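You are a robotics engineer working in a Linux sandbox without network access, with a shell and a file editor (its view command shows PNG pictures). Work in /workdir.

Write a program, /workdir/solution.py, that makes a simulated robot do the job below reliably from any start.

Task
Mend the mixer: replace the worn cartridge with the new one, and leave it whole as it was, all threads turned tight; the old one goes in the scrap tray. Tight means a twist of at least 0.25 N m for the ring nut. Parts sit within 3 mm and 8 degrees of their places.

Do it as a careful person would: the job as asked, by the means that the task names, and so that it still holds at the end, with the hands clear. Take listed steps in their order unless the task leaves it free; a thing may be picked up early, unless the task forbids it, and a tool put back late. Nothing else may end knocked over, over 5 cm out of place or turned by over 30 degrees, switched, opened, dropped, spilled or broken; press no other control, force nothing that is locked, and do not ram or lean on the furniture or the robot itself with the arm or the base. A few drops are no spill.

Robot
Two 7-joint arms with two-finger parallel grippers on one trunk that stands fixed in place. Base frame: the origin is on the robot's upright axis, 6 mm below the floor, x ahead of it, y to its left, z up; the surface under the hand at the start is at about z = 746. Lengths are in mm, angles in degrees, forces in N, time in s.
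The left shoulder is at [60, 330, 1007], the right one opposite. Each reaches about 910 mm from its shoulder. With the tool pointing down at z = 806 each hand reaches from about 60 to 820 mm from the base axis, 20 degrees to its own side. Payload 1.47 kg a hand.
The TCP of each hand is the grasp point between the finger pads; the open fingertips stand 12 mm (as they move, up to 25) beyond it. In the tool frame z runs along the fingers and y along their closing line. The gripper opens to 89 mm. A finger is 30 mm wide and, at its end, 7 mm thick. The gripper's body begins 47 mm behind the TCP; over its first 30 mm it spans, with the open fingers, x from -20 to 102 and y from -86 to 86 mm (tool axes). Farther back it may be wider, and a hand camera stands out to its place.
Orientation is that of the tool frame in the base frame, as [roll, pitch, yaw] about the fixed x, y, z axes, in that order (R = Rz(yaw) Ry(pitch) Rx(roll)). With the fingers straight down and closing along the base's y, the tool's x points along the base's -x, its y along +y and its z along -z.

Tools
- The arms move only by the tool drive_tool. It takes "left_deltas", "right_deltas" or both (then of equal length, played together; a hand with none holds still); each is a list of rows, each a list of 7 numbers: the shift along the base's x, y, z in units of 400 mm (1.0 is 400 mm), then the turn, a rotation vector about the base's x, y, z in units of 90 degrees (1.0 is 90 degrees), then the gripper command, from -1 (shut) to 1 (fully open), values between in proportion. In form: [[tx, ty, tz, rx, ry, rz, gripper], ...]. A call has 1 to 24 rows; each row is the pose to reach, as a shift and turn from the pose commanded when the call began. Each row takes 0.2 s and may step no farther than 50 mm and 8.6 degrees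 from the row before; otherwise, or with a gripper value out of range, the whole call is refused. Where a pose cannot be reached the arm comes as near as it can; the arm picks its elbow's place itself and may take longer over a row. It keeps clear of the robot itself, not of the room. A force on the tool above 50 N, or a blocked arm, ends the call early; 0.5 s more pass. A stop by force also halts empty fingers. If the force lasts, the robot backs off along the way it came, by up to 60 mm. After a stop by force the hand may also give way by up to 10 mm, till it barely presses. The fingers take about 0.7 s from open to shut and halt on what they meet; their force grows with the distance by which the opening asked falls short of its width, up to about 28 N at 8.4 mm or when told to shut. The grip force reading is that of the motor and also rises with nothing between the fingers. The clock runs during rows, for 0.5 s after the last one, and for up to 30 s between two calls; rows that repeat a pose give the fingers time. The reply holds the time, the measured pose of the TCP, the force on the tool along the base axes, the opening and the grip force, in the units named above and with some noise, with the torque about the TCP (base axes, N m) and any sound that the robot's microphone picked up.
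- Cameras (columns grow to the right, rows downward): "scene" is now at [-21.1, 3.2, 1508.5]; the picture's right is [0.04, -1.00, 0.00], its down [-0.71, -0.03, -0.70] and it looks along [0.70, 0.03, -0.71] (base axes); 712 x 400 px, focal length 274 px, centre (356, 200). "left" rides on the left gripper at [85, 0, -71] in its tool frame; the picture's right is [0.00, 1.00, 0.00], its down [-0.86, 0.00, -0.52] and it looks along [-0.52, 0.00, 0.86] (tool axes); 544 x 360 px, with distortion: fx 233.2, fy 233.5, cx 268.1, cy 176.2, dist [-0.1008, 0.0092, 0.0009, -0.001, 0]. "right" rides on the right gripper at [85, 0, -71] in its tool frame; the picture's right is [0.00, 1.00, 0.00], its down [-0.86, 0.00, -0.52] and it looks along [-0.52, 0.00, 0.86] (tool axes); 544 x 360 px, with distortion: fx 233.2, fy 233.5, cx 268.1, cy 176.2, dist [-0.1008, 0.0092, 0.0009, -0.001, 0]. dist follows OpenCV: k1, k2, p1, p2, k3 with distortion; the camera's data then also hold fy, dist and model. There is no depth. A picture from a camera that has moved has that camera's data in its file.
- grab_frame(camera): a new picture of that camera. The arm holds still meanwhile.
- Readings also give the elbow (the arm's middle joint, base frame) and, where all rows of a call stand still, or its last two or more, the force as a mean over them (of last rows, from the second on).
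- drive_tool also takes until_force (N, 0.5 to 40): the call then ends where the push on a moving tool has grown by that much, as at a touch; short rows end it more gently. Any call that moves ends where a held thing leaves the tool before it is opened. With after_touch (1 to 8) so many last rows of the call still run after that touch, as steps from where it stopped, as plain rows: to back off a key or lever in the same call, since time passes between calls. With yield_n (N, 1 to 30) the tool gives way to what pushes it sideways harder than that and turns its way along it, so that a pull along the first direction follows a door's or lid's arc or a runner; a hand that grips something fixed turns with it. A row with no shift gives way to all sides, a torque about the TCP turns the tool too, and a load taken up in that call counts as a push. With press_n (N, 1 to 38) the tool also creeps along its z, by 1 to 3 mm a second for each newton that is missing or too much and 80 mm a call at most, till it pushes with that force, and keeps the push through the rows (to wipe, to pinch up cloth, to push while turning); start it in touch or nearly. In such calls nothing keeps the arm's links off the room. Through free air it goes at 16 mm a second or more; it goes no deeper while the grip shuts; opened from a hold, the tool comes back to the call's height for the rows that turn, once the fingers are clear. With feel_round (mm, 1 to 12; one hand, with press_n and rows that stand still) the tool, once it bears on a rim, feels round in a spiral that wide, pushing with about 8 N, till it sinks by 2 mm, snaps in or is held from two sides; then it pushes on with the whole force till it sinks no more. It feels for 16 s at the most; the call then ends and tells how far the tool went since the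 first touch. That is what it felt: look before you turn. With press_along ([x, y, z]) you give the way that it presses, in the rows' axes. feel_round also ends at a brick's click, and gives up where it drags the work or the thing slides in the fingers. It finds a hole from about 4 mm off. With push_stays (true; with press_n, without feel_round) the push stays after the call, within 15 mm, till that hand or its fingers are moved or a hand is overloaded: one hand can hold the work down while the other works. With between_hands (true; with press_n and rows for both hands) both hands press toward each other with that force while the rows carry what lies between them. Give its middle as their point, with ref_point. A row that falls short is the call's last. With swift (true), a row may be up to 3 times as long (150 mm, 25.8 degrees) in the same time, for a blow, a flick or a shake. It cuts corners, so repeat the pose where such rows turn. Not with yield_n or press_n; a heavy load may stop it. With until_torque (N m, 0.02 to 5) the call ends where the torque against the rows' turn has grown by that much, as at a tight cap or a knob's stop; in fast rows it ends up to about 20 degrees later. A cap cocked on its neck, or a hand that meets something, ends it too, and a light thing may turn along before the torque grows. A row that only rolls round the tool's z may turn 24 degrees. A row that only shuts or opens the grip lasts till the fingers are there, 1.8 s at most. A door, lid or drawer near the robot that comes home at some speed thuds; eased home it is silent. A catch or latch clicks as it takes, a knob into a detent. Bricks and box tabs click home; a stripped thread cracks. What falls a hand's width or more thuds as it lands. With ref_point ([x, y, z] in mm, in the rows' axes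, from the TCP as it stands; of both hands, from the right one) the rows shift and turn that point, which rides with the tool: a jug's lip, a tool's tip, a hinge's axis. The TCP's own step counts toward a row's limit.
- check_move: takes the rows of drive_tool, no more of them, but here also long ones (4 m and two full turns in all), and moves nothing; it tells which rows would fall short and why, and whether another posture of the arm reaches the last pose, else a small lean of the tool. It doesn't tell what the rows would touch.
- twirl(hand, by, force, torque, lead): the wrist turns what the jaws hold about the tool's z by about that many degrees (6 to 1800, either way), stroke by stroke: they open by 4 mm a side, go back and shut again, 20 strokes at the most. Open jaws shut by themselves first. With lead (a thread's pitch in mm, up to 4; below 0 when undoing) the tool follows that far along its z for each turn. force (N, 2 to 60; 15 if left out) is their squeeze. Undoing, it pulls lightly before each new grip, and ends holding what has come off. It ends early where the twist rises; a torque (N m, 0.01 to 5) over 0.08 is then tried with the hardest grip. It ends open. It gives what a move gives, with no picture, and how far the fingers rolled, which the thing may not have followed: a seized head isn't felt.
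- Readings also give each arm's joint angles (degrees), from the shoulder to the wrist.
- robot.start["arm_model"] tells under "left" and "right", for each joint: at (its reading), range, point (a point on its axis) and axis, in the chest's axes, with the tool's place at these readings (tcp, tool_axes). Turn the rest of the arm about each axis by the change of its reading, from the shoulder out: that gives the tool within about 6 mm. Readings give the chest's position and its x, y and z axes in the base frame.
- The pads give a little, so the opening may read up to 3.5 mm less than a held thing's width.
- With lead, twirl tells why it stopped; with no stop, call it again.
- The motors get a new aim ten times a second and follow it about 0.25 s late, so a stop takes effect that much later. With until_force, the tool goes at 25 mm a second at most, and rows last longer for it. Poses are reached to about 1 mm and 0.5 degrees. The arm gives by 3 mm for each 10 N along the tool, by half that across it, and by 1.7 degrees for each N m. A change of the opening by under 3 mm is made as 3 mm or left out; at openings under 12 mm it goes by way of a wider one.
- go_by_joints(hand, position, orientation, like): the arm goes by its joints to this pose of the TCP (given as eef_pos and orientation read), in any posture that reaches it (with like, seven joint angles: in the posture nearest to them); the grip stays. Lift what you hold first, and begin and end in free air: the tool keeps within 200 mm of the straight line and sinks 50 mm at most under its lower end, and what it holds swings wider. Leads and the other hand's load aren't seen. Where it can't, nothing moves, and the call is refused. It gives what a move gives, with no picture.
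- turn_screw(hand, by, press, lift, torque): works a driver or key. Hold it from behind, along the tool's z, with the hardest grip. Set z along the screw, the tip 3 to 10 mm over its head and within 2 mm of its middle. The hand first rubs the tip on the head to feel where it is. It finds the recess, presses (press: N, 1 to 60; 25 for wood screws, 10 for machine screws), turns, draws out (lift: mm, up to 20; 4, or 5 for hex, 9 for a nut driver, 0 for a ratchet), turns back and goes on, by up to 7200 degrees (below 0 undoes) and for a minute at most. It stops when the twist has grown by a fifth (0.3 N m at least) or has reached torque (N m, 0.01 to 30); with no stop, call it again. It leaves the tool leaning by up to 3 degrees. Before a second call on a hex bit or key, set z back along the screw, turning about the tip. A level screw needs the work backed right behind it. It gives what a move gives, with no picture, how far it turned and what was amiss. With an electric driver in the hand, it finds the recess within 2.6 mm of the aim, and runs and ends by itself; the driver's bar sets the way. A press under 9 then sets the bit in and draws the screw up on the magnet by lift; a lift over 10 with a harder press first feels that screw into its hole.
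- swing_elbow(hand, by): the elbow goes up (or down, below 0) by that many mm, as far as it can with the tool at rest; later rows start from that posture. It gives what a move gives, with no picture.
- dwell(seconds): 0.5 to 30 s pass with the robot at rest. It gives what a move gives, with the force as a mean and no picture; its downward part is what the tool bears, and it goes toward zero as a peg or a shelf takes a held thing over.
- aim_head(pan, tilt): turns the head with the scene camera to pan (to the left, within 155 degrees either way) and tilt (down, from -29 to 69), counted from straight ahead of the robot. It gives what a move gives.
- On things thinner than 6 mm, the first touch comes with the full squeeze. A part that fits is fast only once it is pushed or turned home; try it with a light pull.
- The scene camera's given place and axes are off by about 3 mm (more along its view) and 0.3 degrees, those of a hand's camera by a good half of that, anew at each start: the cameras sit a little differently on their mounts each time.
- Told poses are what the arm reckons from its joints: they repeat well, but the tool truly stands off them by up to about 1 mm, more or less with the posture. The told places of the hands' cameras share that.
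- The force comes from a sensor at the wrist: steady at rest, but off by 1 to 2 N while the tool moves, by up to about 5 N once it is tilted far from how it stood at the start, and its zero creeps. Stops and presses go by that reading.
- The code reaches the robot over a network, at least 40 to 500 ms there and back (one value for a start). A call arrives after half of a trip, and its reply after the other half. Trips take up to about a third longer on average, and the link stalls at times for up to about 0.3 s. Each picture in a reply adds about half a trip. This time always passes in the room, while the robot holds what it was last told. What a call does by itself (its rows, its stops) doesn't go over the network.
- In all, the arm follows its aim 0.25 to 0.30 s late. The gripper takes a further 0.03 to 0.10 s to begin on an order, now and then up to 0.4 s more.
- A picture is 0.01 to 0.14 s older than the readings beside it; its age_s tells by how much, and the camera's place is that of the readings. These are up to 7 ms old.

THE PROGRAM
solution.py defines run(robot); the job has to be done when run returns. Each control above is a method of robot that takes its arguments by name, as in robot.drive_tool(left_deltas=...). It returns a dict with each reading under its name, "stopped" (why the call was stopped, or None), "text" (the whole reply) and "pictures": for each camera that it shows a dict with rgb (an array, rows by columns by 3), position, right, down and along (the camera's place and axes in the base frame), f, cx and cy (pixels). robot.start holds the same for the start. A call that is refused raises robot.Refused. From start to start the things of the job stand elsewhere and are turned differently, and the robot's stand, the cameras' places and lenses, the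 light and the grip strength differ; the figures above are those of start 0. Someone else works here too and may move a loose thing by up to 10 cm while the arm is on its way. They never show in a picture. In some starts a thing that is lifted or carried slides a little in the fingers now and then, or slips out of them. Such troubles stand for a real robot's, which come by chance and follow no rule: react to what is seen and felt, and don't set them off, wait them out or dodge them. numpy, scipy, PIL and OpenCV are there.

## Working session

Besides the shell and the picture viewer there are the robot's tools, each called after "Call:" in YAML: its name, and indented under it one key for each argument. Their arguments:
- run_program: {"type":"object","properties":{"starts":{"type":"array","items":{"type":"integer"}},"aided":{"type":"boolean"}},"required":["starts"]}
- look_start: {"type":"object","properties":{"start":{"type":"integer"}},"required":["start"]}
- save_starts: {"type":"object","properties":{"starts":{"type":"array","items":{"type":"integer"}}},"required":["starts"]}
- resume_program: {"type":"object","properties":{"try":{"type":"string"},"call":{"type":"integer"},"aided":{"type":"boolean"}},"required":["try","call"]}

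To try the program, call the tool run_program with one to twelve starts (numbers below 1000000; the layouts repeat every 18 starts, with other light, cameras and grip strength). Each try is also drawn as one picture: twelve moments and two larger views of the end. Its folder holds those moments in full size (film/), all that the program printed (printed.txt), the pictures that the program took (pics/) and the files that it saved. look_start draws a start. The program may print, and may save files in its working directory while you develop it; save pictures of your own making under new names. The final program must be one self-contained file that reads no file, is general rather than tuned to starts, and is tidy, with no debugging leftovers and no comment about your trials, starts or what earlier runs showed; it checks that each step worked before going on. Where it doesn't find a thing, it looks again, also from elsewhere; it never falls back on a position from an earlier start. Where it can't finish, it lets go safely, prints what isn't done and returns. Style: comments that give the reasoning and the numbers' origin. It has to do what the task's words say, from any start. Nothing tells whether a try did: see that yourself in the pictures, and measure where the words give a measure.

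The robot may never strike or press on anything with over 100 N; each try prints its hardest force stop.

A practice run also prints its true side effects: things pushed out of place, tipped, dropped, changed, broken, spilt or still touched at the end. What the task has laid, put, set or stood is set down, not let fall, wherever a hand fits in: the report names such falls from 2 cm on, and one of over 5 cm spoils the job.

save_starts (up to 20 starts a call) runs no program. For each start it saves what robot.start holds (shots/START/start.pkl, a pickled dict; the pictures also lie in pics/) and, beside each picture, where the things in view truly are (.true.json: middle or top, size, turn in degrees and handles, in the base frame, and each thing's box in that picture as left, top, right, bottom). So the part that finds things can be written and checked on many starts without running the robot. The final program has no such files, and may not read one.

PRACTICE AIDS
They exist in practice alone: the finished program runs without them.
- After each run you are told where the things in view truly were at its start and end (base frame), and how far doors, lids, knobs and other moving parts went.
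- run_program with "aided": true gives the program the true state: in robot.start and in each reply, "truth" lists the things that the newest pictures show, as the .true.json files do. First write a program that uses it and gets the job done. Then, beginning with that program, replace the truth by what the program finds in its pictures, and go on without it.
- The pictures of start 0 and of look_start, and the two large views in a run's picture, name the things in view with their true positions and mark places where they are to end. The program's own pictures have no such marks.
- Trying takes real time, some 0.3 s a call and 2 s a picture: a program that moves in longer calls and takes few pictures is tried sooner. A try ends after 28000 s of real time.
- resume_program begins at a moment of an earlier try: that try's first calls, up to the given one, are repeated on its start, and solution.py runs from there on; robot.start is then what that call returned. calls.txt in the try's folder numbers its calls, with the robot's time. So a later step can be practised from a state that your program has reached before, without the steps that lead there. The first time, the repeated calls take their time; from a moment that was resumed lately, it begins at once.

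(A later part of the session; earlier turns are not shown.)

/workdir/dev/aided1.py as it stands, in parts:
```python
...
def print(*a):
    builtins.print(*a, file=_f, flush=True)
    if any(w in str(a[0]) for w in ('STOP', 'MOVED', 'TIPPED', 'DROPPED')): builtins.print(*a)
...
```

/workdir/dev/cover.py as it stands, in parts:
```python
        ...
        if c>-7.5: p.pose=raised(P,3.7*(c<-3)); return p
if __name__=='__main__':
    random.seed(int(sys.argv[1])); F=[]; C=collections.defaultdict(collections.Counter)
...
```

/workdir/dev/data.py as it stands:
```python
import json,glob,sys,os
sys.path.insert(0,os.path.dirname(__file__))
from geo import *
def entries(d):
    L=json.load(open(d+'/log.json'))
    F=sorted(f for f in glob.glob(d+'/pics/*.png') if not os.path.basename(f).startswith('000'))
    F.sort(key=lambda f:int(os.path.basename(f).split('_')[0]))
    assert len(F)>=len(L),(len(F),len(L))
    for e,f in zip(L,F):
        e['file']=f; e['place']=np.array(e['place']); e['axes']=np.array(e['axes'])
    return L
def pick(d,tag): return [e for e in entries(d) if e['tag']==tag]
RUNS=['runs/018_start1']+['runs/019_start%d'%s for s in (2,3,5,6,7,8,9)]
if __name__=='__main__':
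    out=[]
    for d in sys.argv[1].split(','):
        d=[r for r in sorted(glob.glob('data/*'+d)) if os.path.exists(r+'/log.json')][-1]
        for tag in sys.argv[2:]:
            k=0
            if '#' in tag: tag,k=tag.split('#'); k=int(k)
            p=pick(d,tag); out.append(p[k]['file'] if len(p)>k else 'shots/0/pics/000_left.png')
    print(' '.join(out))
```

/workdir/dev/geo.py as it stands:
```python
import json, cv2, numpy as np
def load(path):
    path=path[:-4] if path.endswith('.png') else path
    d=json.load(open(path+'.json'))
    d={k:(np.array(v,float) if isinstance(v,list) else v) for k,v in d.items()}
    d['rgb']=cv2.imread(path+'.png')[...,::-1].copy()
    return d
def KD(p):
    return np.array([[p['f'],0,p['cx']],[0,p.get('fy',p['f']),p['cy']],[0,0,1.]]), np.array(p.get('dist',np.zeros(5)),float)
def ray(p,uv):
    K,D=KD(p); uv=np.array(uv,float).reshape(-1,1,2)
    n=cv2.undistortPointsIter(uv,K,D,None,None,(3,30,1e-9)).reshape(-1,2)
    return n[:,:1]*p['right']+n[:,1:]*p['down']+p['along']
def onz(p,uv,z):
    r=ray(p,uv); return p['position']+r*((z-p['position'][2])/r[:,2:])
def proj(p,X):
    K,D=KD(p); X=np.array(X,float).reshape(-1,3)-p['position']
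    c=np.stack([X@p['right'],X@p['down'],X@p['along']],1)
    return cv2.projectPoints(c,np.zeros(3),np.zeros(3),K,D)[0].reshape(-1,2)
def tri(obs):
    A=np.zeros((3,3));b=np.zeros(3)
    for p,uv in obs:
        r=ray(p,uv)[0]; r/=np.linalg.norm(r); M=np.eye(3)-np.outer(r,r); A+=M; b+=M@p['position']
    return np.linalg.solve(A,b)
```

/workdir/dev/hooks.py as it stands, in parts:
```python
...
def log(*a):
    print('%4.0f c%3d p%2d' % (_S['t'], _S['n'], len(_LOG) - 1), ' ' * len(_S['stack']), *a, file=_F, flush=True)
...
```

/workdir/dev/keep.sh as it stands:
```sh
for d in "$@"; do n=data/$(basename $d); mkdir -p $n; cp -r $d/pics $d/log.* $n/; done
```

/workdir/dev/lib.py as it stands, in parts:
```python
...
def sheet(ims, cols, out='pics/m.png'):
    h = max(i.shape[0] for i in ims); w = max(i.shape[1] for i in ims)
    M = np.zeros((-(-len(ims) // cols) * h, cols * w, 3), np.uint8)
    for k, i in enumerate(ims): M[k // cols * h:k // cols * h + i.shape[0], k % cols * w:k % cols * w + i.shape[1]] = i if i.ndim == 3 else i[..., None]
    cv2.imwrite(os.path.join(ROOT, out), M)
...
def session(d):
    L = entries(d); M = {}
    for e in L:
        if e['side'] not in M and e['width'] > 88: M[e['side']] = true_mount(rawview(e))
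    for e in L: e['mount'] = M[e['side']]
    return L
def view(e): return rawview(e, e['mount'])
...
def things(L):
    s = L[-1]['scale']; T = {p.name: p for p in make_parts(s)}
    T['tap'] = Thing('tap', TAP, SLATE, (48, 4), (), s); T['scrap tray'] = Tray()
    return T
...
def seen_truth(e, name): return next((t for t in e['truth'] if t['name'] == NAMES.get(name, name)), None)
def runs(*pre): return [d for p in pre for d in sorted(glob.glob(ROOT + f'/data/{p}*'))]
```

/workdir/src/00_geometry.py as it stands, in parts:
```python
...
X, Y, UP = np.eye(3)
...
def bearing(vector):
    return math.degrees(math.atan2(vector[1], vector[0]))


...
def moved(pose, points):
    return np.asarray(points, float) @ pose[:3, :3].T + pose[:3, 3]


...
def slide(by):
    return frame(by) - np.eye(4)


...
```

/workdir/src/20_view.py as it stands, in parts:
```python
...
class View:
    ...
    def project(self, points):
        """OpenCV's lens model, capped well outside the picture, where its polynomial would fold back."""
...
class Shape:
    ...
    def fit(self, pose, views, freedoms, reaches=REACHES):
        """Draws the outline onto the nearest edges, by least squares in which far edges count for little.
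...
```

View /workdir/pics/m.png

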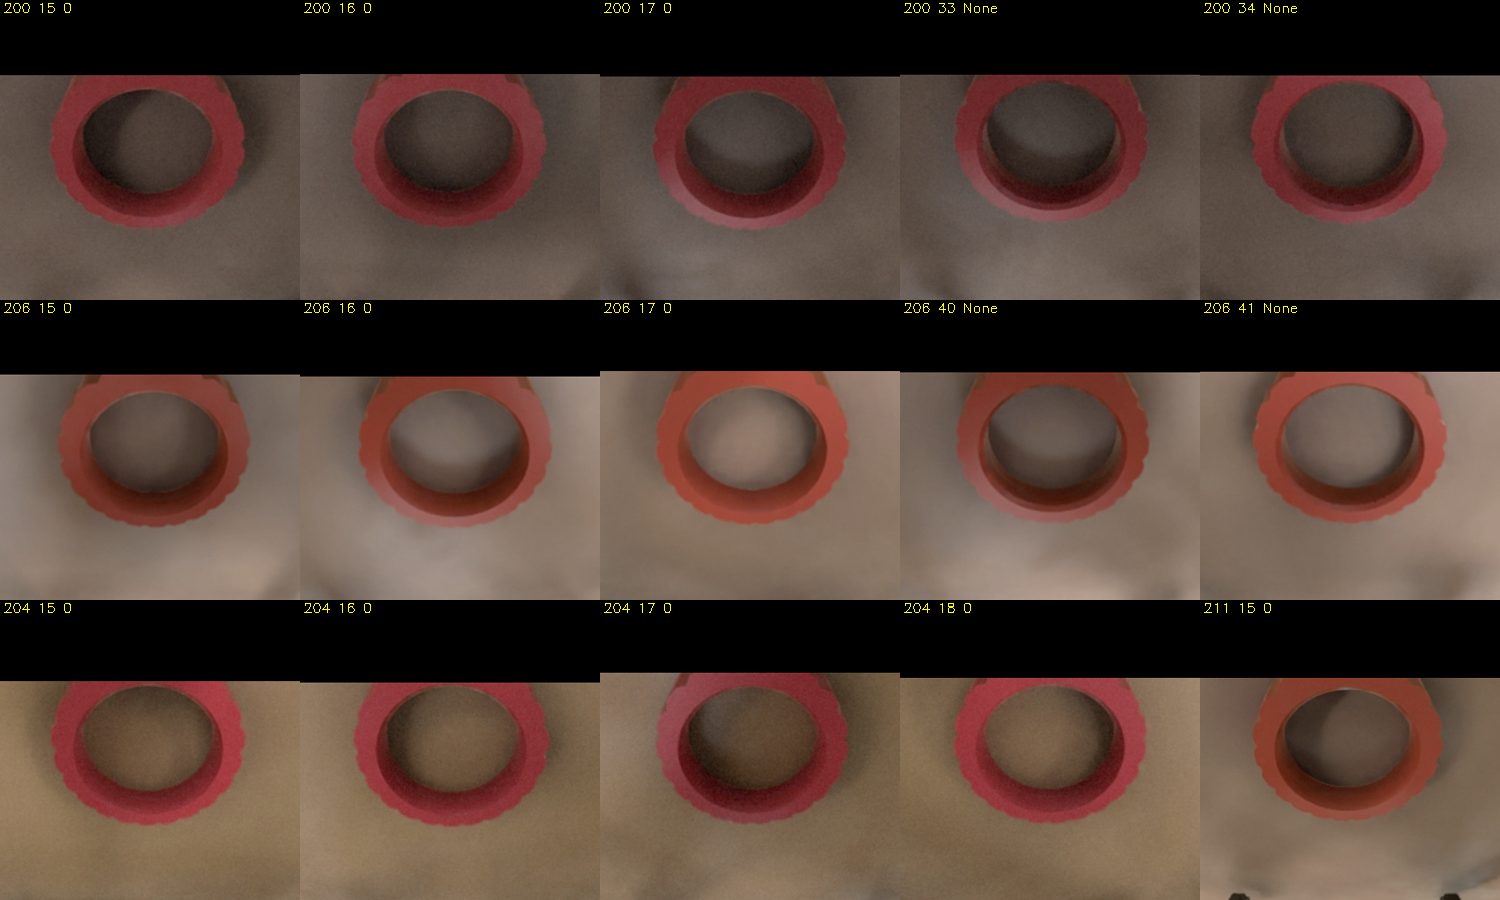

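```bash
cd /workdir/dev && cat lib.py hooks.py drops.py brief.py ed.py
```

```text
import sys, os, glob, json, pickle
sys.path.insert(0, os.path.dirname(__file__))
from data import entries, pick
from geo import load
ROOT = os.path.dirname(os.path.dirname(os.path.abspath(__file__)))
for f in sorted(glob.glob(ROOT + '/src/*.py')):
    exec(compile(open(f).read(), f, 'exec'))
np.set_printoptions(suppress=True, precision=2, linewidth=200)
_A = np.array([[0, -0.8561, -0.5168], [1, 0, 0], [0, -0.5168, 0.8561]])
TOLD = {'left': frame([84.79, -0.03, -71.78], _A), 'right': frame([84.9, 1.28, -68.76], _A)}
def rawview(e, mount=None):
    p = load(e['file']); t = TOLD[e['side']]
    return View(p, camera_pose(p) @ inv(t), t if mount is None else mount, e['width'])
def truth(L):
    k = {}
    for e in L:
        for t in e['truth']: k[t['name']] = t
    return k
def draw(view, items, box=None, sc=4, gam=0.7, pad=12, label=''):
    P = [view.project(s.outline(p, view)[0]) for s, p in items]
    if box is None and not len(np.vstack(P)): box, sc = (0, 0, 544, 360), sc * 100 / 544
    if box is None:
        A = np.vstack(P); c = (A.min(0) + A.max(0)) / 2; h = (A.max(0) - A.min(0)).max() / 2 + pad
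        box = (c[0] - h, c[1] - h, c[0] + h, c[1] + h); sc = sc * 100 / (2 * h)
    M = np.array([[sc, 0, -sc * box[0]], [0, sc, -sc * box[1]]], float)
    im = cv2.warpAffine((255 * (view.rgb[..., ::-1] / 255.) ** gam).astype(np.uint8), M, (round(sc * (box[2] - box[0])), round(sc * (box[3] - box[1]))), flags=cv2.INTER_CUBIC)
    for Q, col in zip(P, ((0, 255, 0), (255, 0, 255), (255, 255, 0), (0, 0, 255)) * 3):
        for q in Q: cv2.circle(im, tuple(int(round(v)) for v in (q - box[:2]) * sc), 1, col, -1)
    cv2.putText(im, label, (3, 12), 0, 0.45, (0, 255, 255), 1)
    return im
def sheet(ims, cols, out='pics/m.png'):
    h = max(i.shape[0] for i in ims); w = max(i.shape[1] for i in ims)
    M = np.zeros((-(-len(ims) // cols) * h, cols * w, 3), np.uint8)
    for k, i in enumerate(ims): M[k // cols * h:k // cols * h + i.shape[0], k % cols * w:k % cols * w + i.shape[1]] = i if i.ndim == 3 else i[..., None]
    cv2.imwrite(os.path.join(ROOT, out), M)
SURV = sorted(glob.glob(ROOT + '/data/02[23]_*'))
def session(d):
    L = entries(d); M = {}
    for e in L:
        if e['side'] not in M and e['width'] > 88: M[e['side']] = true_mount(rawview(e))
    for e in L: e['mount'] = M[e['side']]
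    return L
def view(e): return rawview(e, e['mount'])
def tune(mk, p, obs, names, span=1.5, step=0.1, only=None):
    """obs: (view, pose) ; coordinate scan on the model's numbers"""
    for k in only or names:
        ds = np.arange(-span, span + 1e-6, step); sc = []
        for d in ds:
            q = dict(p); q[k] += d; S = mk(q); t = 0; n = 0
            for v, P in obs:
                pts, nn = S.outline(P, v)
                if len(pts): t += np.sqrt(v.steepness(v.project(pts)[:, None], nn)).sum(); n += len(pts)
            sc.append(t / n)
        sc = np.convolve(np.pad(sc, 1, 'edge'), [.25, .5, .25], 'valid')
        p[k] = round(p[k] + ds[np.argmax(sc)], 2)
    return p
NAMES = {'lever': 'tap lever', 'dome': 'dome cover', 'stop ring': 'hot stop ring'}
def things(L):
    s = L[-1]['scale']; T = {p.name: p for p in make_parts(s)}
    T['tap'] = Thing('tap', TAP, SLATE, (48, 4), (), s); T['scrap tray'] = Tray()
    return T
def true_pose(thing, t):
    P = standing(at(t['centre'], t['foot_top_z'][0]), t['yaw'] - 90 * (thing.name != 'scrap tray'))
    pts = thing.shape.points
    return P @ frame(-at((pts.min(0) + pts.max(0)) / 2, 0))
def seen_truth(e, name): return next((t for t in e['truth'] if t['name'] == NAMES.get(name, name)), None)
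def runs(*pre): return [d for p in pre for d in sorted(glob.glob(ROOT + f'/data/{p}*'))]


# ================= dev hooks (logging only)
import json, time, functools, traceback
np.set_printoptions(suppress=True, precision=1, linewidth=200)
_LOG, _TRUTH, _S = [], {}, dict(t=0, n=0, stack=[], job=None, pic=0)
_F, _J = open('log.txt', 'w'), open('log.joints', 'w')
_NAMES = {'lever': 'tap lever', 'dome': 'dome cover', 'stop ring': 'hot stop ring'}
def log(*a):
    print('%4.0f c%3d p%2d' % (_S['t'], _S['n'], len(_LOG) - 1), ' ' * len(_S['stack']), *a, file=_F, flush=True)
def _ps(P):
    return 'None' if P is None else '%s h%.1f t%.1f' % (place_of(P), heading_of(P), tilt_of(P))
def _err(thing, P):
    t = _TRUTH.get(_NAMES.get(thing.name, thing.name))
    if not t or P is None: return ''
    pts = thing.shape.points; c = moved(P, (pts.min(0) + pts.max(0)) / 2 + (0.7 * UP if thing.name == 'lever' else 0))
    return 'ERR %s yaw %.1f truetilt %s' % (c - t['centre'], wrap(heading_of(P) - t['yaw'] + 90), t.get('tilt'))
def _wrap(cls, name, after=None):
    f = getattr(cls, name)
    @functools.wraps(f)
    def g(self, *a, **k):
        _S['stack'].append(name + ''.join(' ' + x.name for x in a if isinstance(x, Thing))); t0 = time.process_time()
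        if isinstance(self, Bench): _S['job'] = self
        try:
            r = f(self, *a, **k)
        except Exception as e:
            log(_S['stack'].pop(), 'RAISED', repr(e)); raise
        dt = time.process_time() - t0
        tag = _S['stack'].pop()
        log(tag, after(self, r, *a, **k) if after else r, '(%.0fs cpu)' % dt if dt > 4 else '')
        return r
    setattr(cls, name, g)
_note, _look = Hand.note, Hand.look
def _n(self, reply):
    _S['t'] = reply['t']; _S['n'] += 1 if 'arm_model' not in reply else 0
    extra = [l for l in reply['text'].split('\n') if l and not l.startswith(('left_', 'right_', 'chest', 'head', 't:'))]
    extra = [l for l in extra if 'as much as was asked' not in l and 'joints allow' not in l and 'so far' not in l]
    if extra and _S['n']: log('  said:', ' | '.join(extra)[:170])
    _S['gf'] = reply[self.side + '_gripper_force']
    _note(self, reply)
    w = self.wrist(self.pose); print(_S['n'], self.side, *place_of(self.pose).round(), round(180 - tilt_of(self.pose)), '|', *self.joints.round(), '|', *np.round([w.side, w.bend, w.roll * self.sign, self.spare_reach(self.pose)]), file=_J, flush=True)
    if self.joints[3] < 30: log('  ELBOW', self.joints, round(self.spare_reach(self.pose), 1))
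Hand.note = _n
class _Spy:
    def __init__(self, robot): self.robot = robot
    def __getattr__(self, k): return getattr(self.robot, k)
    def grab_frame(self, **k):
        r = self.robot.grab_frame(**k); _S['n'] += 1; _S['truth'] = r.pop('truth', [])
        _TRUTH.clear(); _TRUTH.update({t['name']: t for t in _S['truth']})
        return r
def _l(self):
    v = _look(self); j = _S['job']
    _LOG.append(dict(tag='/'.join(_S['stack'][2:] or _S['stack']), side=self.side, place=place_of(self.pose).tolist(), axes=self.pose[:3, :3].tolist(), width=self.width, truth=_S['truth'], call=_S['n'],
                     load=self.load and self.load.name, grip=self.load and self.load.grip.tolist(), level=j.table.level, scale=_S.get('scale'),
                     poses={t.name: t.pose.tolist() for t in j.table.things if t.pose is not None}))
    return v
Hand.look = _l
def _mv(self, r, part, *a, **k):
    if not r: return None
    g = r.grip
    return '%s cost %.0f side %.0f lean %.0f -> %s' % (r.hand.side, r.cost, heading_of(g), math.degrees(math.atan2(g[2, 0], -g[2, 2])), _ps(r.target))
def _tap(self, r, *a):
    _S['scale'] = r
    return '%s %s true %s' % (r, self.tap and _ps(self.tap.pose), _TRUTH.get('dome cover', {}).get('centre'))
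def _gap(self):
    return ' gap %.1f' % ((self.pose @ inv(self.load.grip))[2, 3] - (self.load.home[2, 3] if apart(self.pose, self.load.home) < 30 else _S['job'].table.level)) if self.load else ''
_reg = Job.regard
def _r(self, part, view):
    _S['old'] = part.grip
    return _reg(self, part, view)
Job.regard = _r
_wrap(Bench, 'survey', lambda *a: ''); _wrap(Bench, 'measure_tap', _tap)
for _k in ('find', 'check'): _wrap(Bench, _k, lambda s, r, t, *a: '%s m%.2f %s %s' % (r, _S.get('match', 0), _ps(t.pose), _err(t, t.pose)))
_tf = Thing.fit
def _f(self, *a, **k):
    r = _tf(self, *a, **k); _S['fits'] = (_S.get('fits', []) + [r])[-1500:]
    return r
Thing.fit = _f
def _setp(self, p):
    self._p = p
    for q, m in _S.get('fits', []):
        if q is p: _S['match'] = m
Thing.pose = property(lambda self: self._p, _setp)
_wrap(Job, 'plan', _mv)
_sc = Shape.scores
def _scs(self, pose, view, shifts):
    r = _sc(self, pose, view, shifts)
    if _S['stack'] and _S['stack'][-1].startswith('seated'):
        k = r.argmax(); log('   rise %.2f score %.0f next %.0f' % (shifts[k, 2], r[k], r[np.abs(shifts[:, 2] - shifts[k, 2]) > 2.5].max()))
    return r
Shape.scores = _scs
_sf = Shape.fit
def _sff(self, *a, **k):
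    r = _sf(self, *a, **k); _S['sm'] = (_S.get('sm', []) + [r[1]])[-5:]
    return r
Shape.fit = _sff
_wrap(Bench, 'sightings', lambda s, r, t, *a: ' '.join('%.2f:%d,%d,%d:t%d' % (m, *place_of(P), tilt_of(P)) for P, m in r[:5]))
_wrap(Bench, 'confirm')
_wrap(Job, 'regard', lambda s, r, p, v: 'm%.2f d%s rot%s %s' % (max(_S['sm']), place_of(inv(p.grip)) - place_of(inv(_S['old'])), rotvec_of(inv(p.grip) @ _S['old']), _err(p, v.tool @ inv(p.grip))))
_wrap(Job, 'grasp', lambda s, r, p, h: '%s dw %.1f F %s' % (r, h.width - p.width, _S['gf']))
for _k in 'bring advance pick_up set_down take_off unscrew slide_on fasten push_in tighten press_home seated hand_over push_out rearrange'.split():
    if hasattr(Job, _k): _wrap(Job, _k)
_se = Hand.settle
def _sett(self, pose, *a):
    r = _se(self, pose, *a)
    if self.stopped or not r: log('  settle blocked', r, place_of(pose) - place_of(self.pose), self.force - self.idle_force)
    return r
Hand.settle = _sett
_wrap(Hand, 'sink', lambda s, r, *a: '%s%s' % (r, _gap(s)))
_st = Hand.strain
def _s(self, way, limit, done):
    _S['tr'] = []
    def d(g, l):
        _S['tr'].append((g, l, norm((self.force - self.idle_force)[:2]))); return done(g, l)
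    return _st(self, way, limit, d)
Hand.strain = _s
_wrap(Hand, 'strain', lambda s, r, w, *a: '%+d %s n%d gone %.1f peak %.1f side %.1f%s' % (w, r, len(_S['tr']), _S['tr'][-1][0], *np.max(_S['tr'], 0)[1:], _gap(s)))
_run = run
def run(robot):
    try:
        _run(_Spy(robot))
    except Exception:
        log(traceback.format_exc()); raise
    finally:
        log('END cpu %.0f' % time.process_time())
        json.dump(_LOG, open('log.json', 'w'))

# ================= forced drops (dev only)
import random
random.seed(int(time.time()))
def _drop(self, part, hand, goal):
    kind = DROPS[part.name].pop(0)
    if kind == 'v':      # violent: turned over above its parking place
        P = tool_pose(at(np.clip(place_of(hand.pose), (470, -100, 0), (520, 300, 2000)), self.table.level + 100), -90 * hand.sign)
        self.travel(hand, P); poses = hand.line(P, tool_pose(place_of(P), -90 * hand.sign, random.uniform(45, 90)), 20)
    else:
        got = self.route(hand, goal, 25); poses = got[:len(got) if kind == 'h' else random.randint(min(6, len(got) - 4), len(got) - 3)]
    hand.drive(poses[:-2]); hand.opening = part.width + 8
    try: hand.drive(poses[-2:] + [poses[-1] @ turn(random.uniform(-7, 7) * Y * (kind != 'h'))])
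    except Lost: pass
    part.pose, hand.load = hand.pose @ inv(part.grip), None
    hand.open_to(part.width + 12); log('DROPPED', kind, part.name, _ps(part.pose)); _S['drop'] = 1
    raise Lost
_slide_on, _set_down = Job.slide_on, Job.set_down
def _po(self, part, hand):
    if DROPS.get(part.name): _drop(self, part, hand, hand.within_reach(raised(self.hover(part) @ part.grip, 16)))
    return _slide_on(self, part, hand)
def _sd(self, part, hand, target, in_tray=False):
    if DROPS.get(part.name) and in_tray: _drop(self, part, hand, raised(target @ part.grip, 52))
    return _set_down(self, part, hand, target, in_tray)
Job.slide_on, Job.set_down = _po, _sd
_bring = Job.bring
def _b(self, part, goal):
    order = ['lever', 'dome', 'stop ring', 'ring nut', 'worn cartridge', 'new cartridge']
    if order.index(part.name) > max(order.index(n) for n in DROPS): return
    if not any(DROPS.values()) and not _S.get('more'): raise Trouble('all drops made good')
    while True:
        _S['drop'] = 0
        try: return _bring(self, part, goal)
        except Trouble as t:
            if not (_S['drop'] and 'does not get to the' in str(t)): raise
Job.bring = _b
"""brief.py run-prefix... : the unusual lines of the logs"""
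import sys, glob, re, os
MAX = int(os.environ.get('N', 25))
for pre in sys.argv[1:]:
  for d in sorted(glob.glob(f'/workdir/runs/{pre}*')):
    if not os.path.exists(d + '/log.txt'): continue
    if not os.path.exists('/workdir/data/' + os.path.basename(d)): os.system(f'cd /workdir; sh dev/keep.sh {d}')
    L = open(d + '/log.txt').read().split('\n')
    print('==', os.path.basename(d), L[-2] if len(L) > 1 else '')
    out = []
    for l in L:
        m = re.search(r' m(\d\.\d\d)', l)
        e = re.search(r'ERR \[([^\]]*)\] yaw (\S+) truetilt (\d+)', l)
        big = e and 'tray' not in l and (max(abs(float(x)) for x in e.group(1).split()) > 4.5 or ('lever' in l or 'regard new' in l) and int(e.group(3)) < 20 and abs(float(e.group(2))) > 5)
        if re.search(r'DROPPED|hand_over|push_out|Traceback|Error|ELBOW|blocked|crack|short|its limit|strain .* False n\d+ gone [^23]', l) or big or (m and 0 < float(m.group(1)) < 0.45) or \
           (' False' in l and not re.search(r'sink False $|advance|pick_up|strain', l)) or (' find ' in l) or (' rise ' in l and (abs(float(l.split()[-5])) > 1.3 or float(l.split()[-1]) > 0.8 * float(l.split()[-3]))):
            l = re.sub(r' +', ' ', l)
            l = re.sub(r'^ ?\d+ |\(\d+s cpu\)|None | cartridge|stopped in row \d+ \(\w+ hand\):|\(the readings.*|the commanded pose.*', '', l).replace('truetilt', 'tt')
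            l = re.sub(r'(?<![m\d.])(-?\d+)\.\d?(?!\d)', lambda x: str(round(float(x.group(0)))), l)
            if 'check' in l and 'False' in l: l = l.split(' m0')[0] + ' ' + ''.join(re.findall(r'ERR \[[^\]]*\]', l))
            out.append(l[:130])
    print('\n'.join(out if len(out) <= MAX else out[:MAX - 4] + [f'... {len(out) - MAX} more'] + out[-4:]))
import glob
def sub(old, new):
    hits = [f for f in sorted(glob.glob('/workdir/src/*.py')) + ['/workdir/dev/hooks.py'] if old in open(f).read()]
    assert len(hits) == 1 and open(hits[0]).read().count(old) == 1, (hits, old)
    s = open(hits[0]).read().replace(old, new); open(hits[0], 'w').write(s)
def method(name, new, cls=None):
    """replaces a whole method or function"""
    import re
    for f in sorted(glob.glob('/workdir/src/*.py')):
        s = open(f).read(); k = s.find('class ' + cls) if cls else 0
        if k < 0: continue
        m = re.search(r'^( *)def ' + name + r'\(.*?\n(?:(?:\1 .*)?\n)*', s[k:], re.M)
        if m:
            old = m.group(0).rstrip('\n')
            open(f, 'w').write(s[:k] + s[k:].replace(old, new.strip('\n'), 1)); return
    raise KeyError(name)
```

```bash
cd /workdir/dev && cat > t31.py <<'EOF'
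from lib import *
import matplotlib; matplotlib.use('Agg')
EOF
python3 -c "import matplotlib" ; cat > t31.py <<'EOF'
from lib import *
def ringpose(L,k):
    e=L[k]; T=things(L)['stop ring']; v=view(e)
    P=np.array(L[min(k+1,len(L)-1)]['poses']['stop ring'])
    P,m=T.fit(P,[v],[slide(UP)],(8,6,4,3,2,2))
    return T,v,P,m
def polar(T,v,P,rs,angs):
    eye=moved(inv(P),v.eye); a0=bearing(eye)+180
    A=np.radians(a0+angs)
    pts=np.stack([rs[:,None]*np.cos(A),rs[:,None]*np.sin(A),np.full((len(rs),len(A)),T.crown)],-1)
    return cv2.remap(v.rgb.astype(np.float32),np.float32(v.project(moved(P,pts))),None,cv2.INTER_CUBIC),eye
if __name__=='__main__':
  ims=[]
  for a in sys.argv[1:]:
    d,ks=a.split(':'); L=session(runs(d)[0]); s=L[-1]['scale']
    for k in map(int,ks.split(',')):
        T,v,P,m=ringpose(L,k)
        rs=np.arange(7,18,0.08)*s
        im,eye=polar(T,v,P,rs,np.arange(-180,180,1.0))
        im=(255*np.clip(im[...,::-1]/255,0,1)**0.7).astype(np.uint8).copy()
        for r in (12,13,16): im[int((r-7)/0.08),:12]=255
        cv2.putText(im,f'{d[-3:]} {k} m{m:.2f} {norm(eye[:2]):.0f} {eye[2]:.0f}',(3,12),0,0.45,(0,255,255),1)
        ims.append(np.pad(im,((2,2),(2,2),(0,0))))
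  sheet(ims,4)
EOF
python3 t31.py 041_start200:15,16,17 041_start206:15,16,17 041_start204:15,16,17 041_start211:15,16,17  041_start200:30,31,32,33,34,35 041_start206:38,39,40,41
```

```text
Traceback (most recent call last):
  File "<string>", line 1, in <module>
    import matplotlib
ModuleNotFoundError: No module named 'matplotlib'
```

View /workdir/pics/m.png

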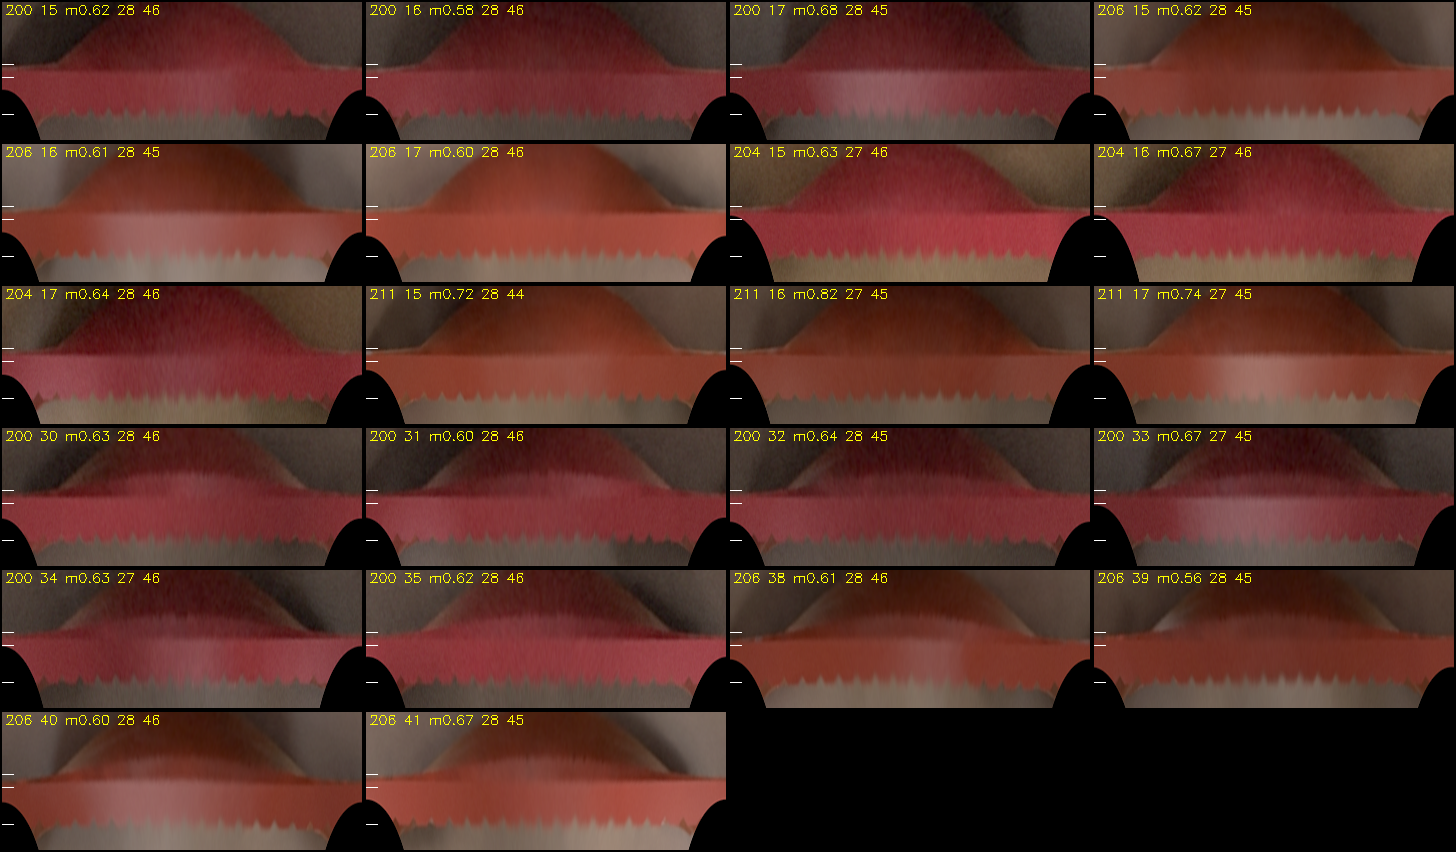

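```bash
cd /workdir/dev && cat > t32.py <<'EOF'
from t31 import *
def wall(T,v,P,s,ds,half=45):
    eye=moved(inv(P),v.eye); a0=bearing(eye)+180
    A=np.radians(a0+np.arange(-half,half+.1,1.0))
    pts=np.stack(np.broadcast_arrays(12.5*s*np.cos(A),12.5*s*np.sin(A),T.crown-s*ds[:,None]),-1)
    im=cv2.remap(v.rgb.astype(np.float32),np.float32(v.project(moved(P,pts))),None,cv2.INTER_CUBIC)
    return np.log(np.maximum(im.sum(2),1)).mean(1),eye
ims=[]
ds=np.arange(-2,6,0.1)
for a in sys.argv[1:]:
    d,ks=a.split(':'); L=session(runs(d)[0]); s=L[-1]['scale']
    im=np.zeros((240,330,3),np.uint8)
    for x in range(-2,7): im[:,int((x+2)*40)]=60
    im[40]=90
    for k,col in zip(map(int,ks.split(',')),itertools.cycle([(0,255,0),(255,255,0),(0,128,255),(255,0,255),(255,255,255),(0,0,255)])):
        T,v,P,m=ringpose(L,k)
        p,eye=wall(T,v,P,s,ds); g=np.gradient(p,0.1)
        cv2.polylines(im,[np.int32(np.column_stack([(ds+2)*40,40-g*200]))],False,col,1,cv2.LINE_AA)
    cv2.putText(im,f'{a[4:]} {norm(eye[:2]):.0f} {eye[2]:.0f}',(3,232),0,0.45,(0,255,255),1)
    ims.append(im)
sheet(ims,4)
EOF
python3 - <<'EOF'
import sys; sys.path.insert(0,'/workdir/dev')
from lib import *
for r in ['041_start200','041_start206','040_start219','039_start207']:
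    L=entries(runs(r)[0])
    print(r,[(k,e['tag'].split('/')[-1][:8],(seen_truth(e,'stop ring') or {}).get('tilt'), 'H' if e['load'] else '') for k,e in enumerate(L) if 'stop ring' in e['tag']])
EOF
python3 t32.py 041_start200:15,16,17 041_start206:15,16,17 041_start204:15,16,17,18 041_start211:15,16,17  041_start200:30,31,32,33,34,35 041_start206:38,39,40,41
```

```text
041_start200 [(13, 'set_down', 0, 'H'), (14, 'set_down', 0, ''), (15, 'peer sto', 0, ''), (16, 'peer sto', 0, ''), (17, 'peer sto', 0, ''), (18, 'pick_up ', 0, ''), (19, 'pick_up ', 0, ''), (20, 'set_down', 90, 'H'), (21, 'set_down', 90, ''), (22, 'pick_up ', 90, ''), (23, 'pick_up ', 90, ''), (24, 'set_down', 90, 'H'), (25, 'set_down', 90, ''), (26, 'pick_up ', 90, ''), (27, 'pick_up ', 90, ''), (28, 'set_down', 179, 'H'), (29, 'set_down', None, ''), (30, 'peer sto', None, ''), (31, 'peer sto', None, ''), (32, 'peer sto', None, ''), (33, 'peer sto', None, ''), (34, 'peer sto', None, ''), (35, 'peer sto', None, '')]
041_start206 [(13, 'set_down', 0, 'H'), (14, 'set_down', 0, ''), (15, 'peer sto', 0, ''), (16, 'peer sto', 0, ''), (17, 'peer sto', 0, ''), (18, 'pick_up ', 0, ''), (19, 'pick_up ', 0, ''), (20, 'set_down', 90, 'H'), (21, 'set_down', 90, ''), (22, 'pick_up ', 90, ''), (23, 'pick_up ', 90, ''), (24, 'set_down', 90, 'H'), (25, 'set_down', 90, ''), (26, 'pick_up ', 90, ''), (27, 'pick_up ', 90, ''), (28, 'set_down', 90, 'H'), (29, 'set_down', 90, ''), (30, 'pick_up ', 90, ''), (31, 'pick_up ', 90, ''), (32, 'set_down', 90, 'H'), (33, 'set_down', 90, ''), (34, 'pick_up ', 90, ''), (35, 'pick_up ', 90, ''), (36, 'set_down', 179, 'H'), (37, 'set_down', None, ''), (38, 'peer sto', None, ''), (39, 'peer sto', None, ''), (40, 'peer sto', None, ''), (41, 'peer sto', None, '')]
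040_start219 [(13, 'set_down', 0, 'H'), (14, 'set_down', 0, ''), (31, 'pick_up ', 0, ''), (32, 'pick_up ', 0, ''), (33, 'find sto', 180, ''), (34, 'find sto', 180, ''), (35, 'confirm ', 180, ''), (36, 'confirm ', 180, ''), (37, 'pick_up ', 180, ''), (38, 'find sto', 180, ''), (39, 'find sto', 180, ''), (40, 'confirm ', 180, ''), (41, 'confirm ', 180, ''), (42, 'pick_up ', 180, ''), (43, 'pick_up ', 180, ''), (44, 'slide_on', 180, 'H'), (45, 'seated s', 180, '')]
039_start207 [(13, 'set_down', 0, 'H'), (14, 'set_down', 0, ''), (15, 'pick_up ', 0, ''), (16, 'pick_up ', 0, ''), (17, 'set_down', 90, 'H'), (18, 'set_down', 90, ''), (19, 'pick_up ', 90, ''), (20, 'pick_up ', 90, ''), (21, 'set_down', 90, 'H'), (22, 'set_down', 90, ''), (23, 'pick_up ', 90, ''), (24, 'pick_up ', 90, ''), (25, 'set_down', 179, 'H'), (26, 'set_down', 180, '')]
```

View /workdir/pics/m.png

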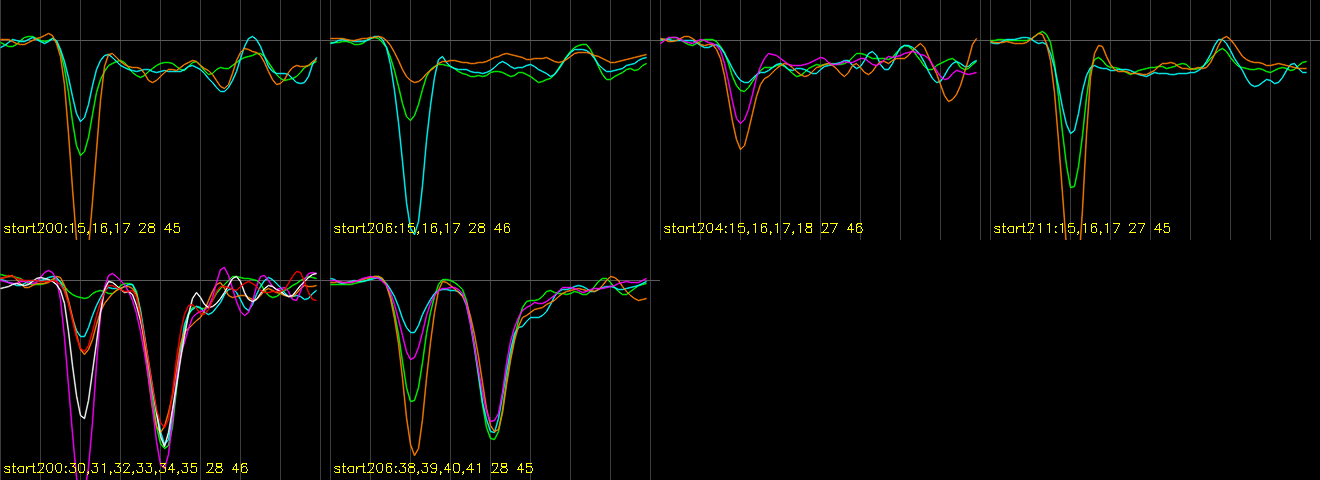

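```bash
cd /workdir/dev && python3 t32.py 041_start200:14,18,19 041_start206:14,18,19 040_start219:14,31,32 039_start207:14,15,16 041_start200:29 041_start206:37 040_start219:37,42,43 039_start207:26 041_start200:13 041_start206:13 040_start219:13 039_start207:13 041_start200:28 041_start206:36 040_start219:35,36,40,41 040_start219:45
```

```text
(no output)
```

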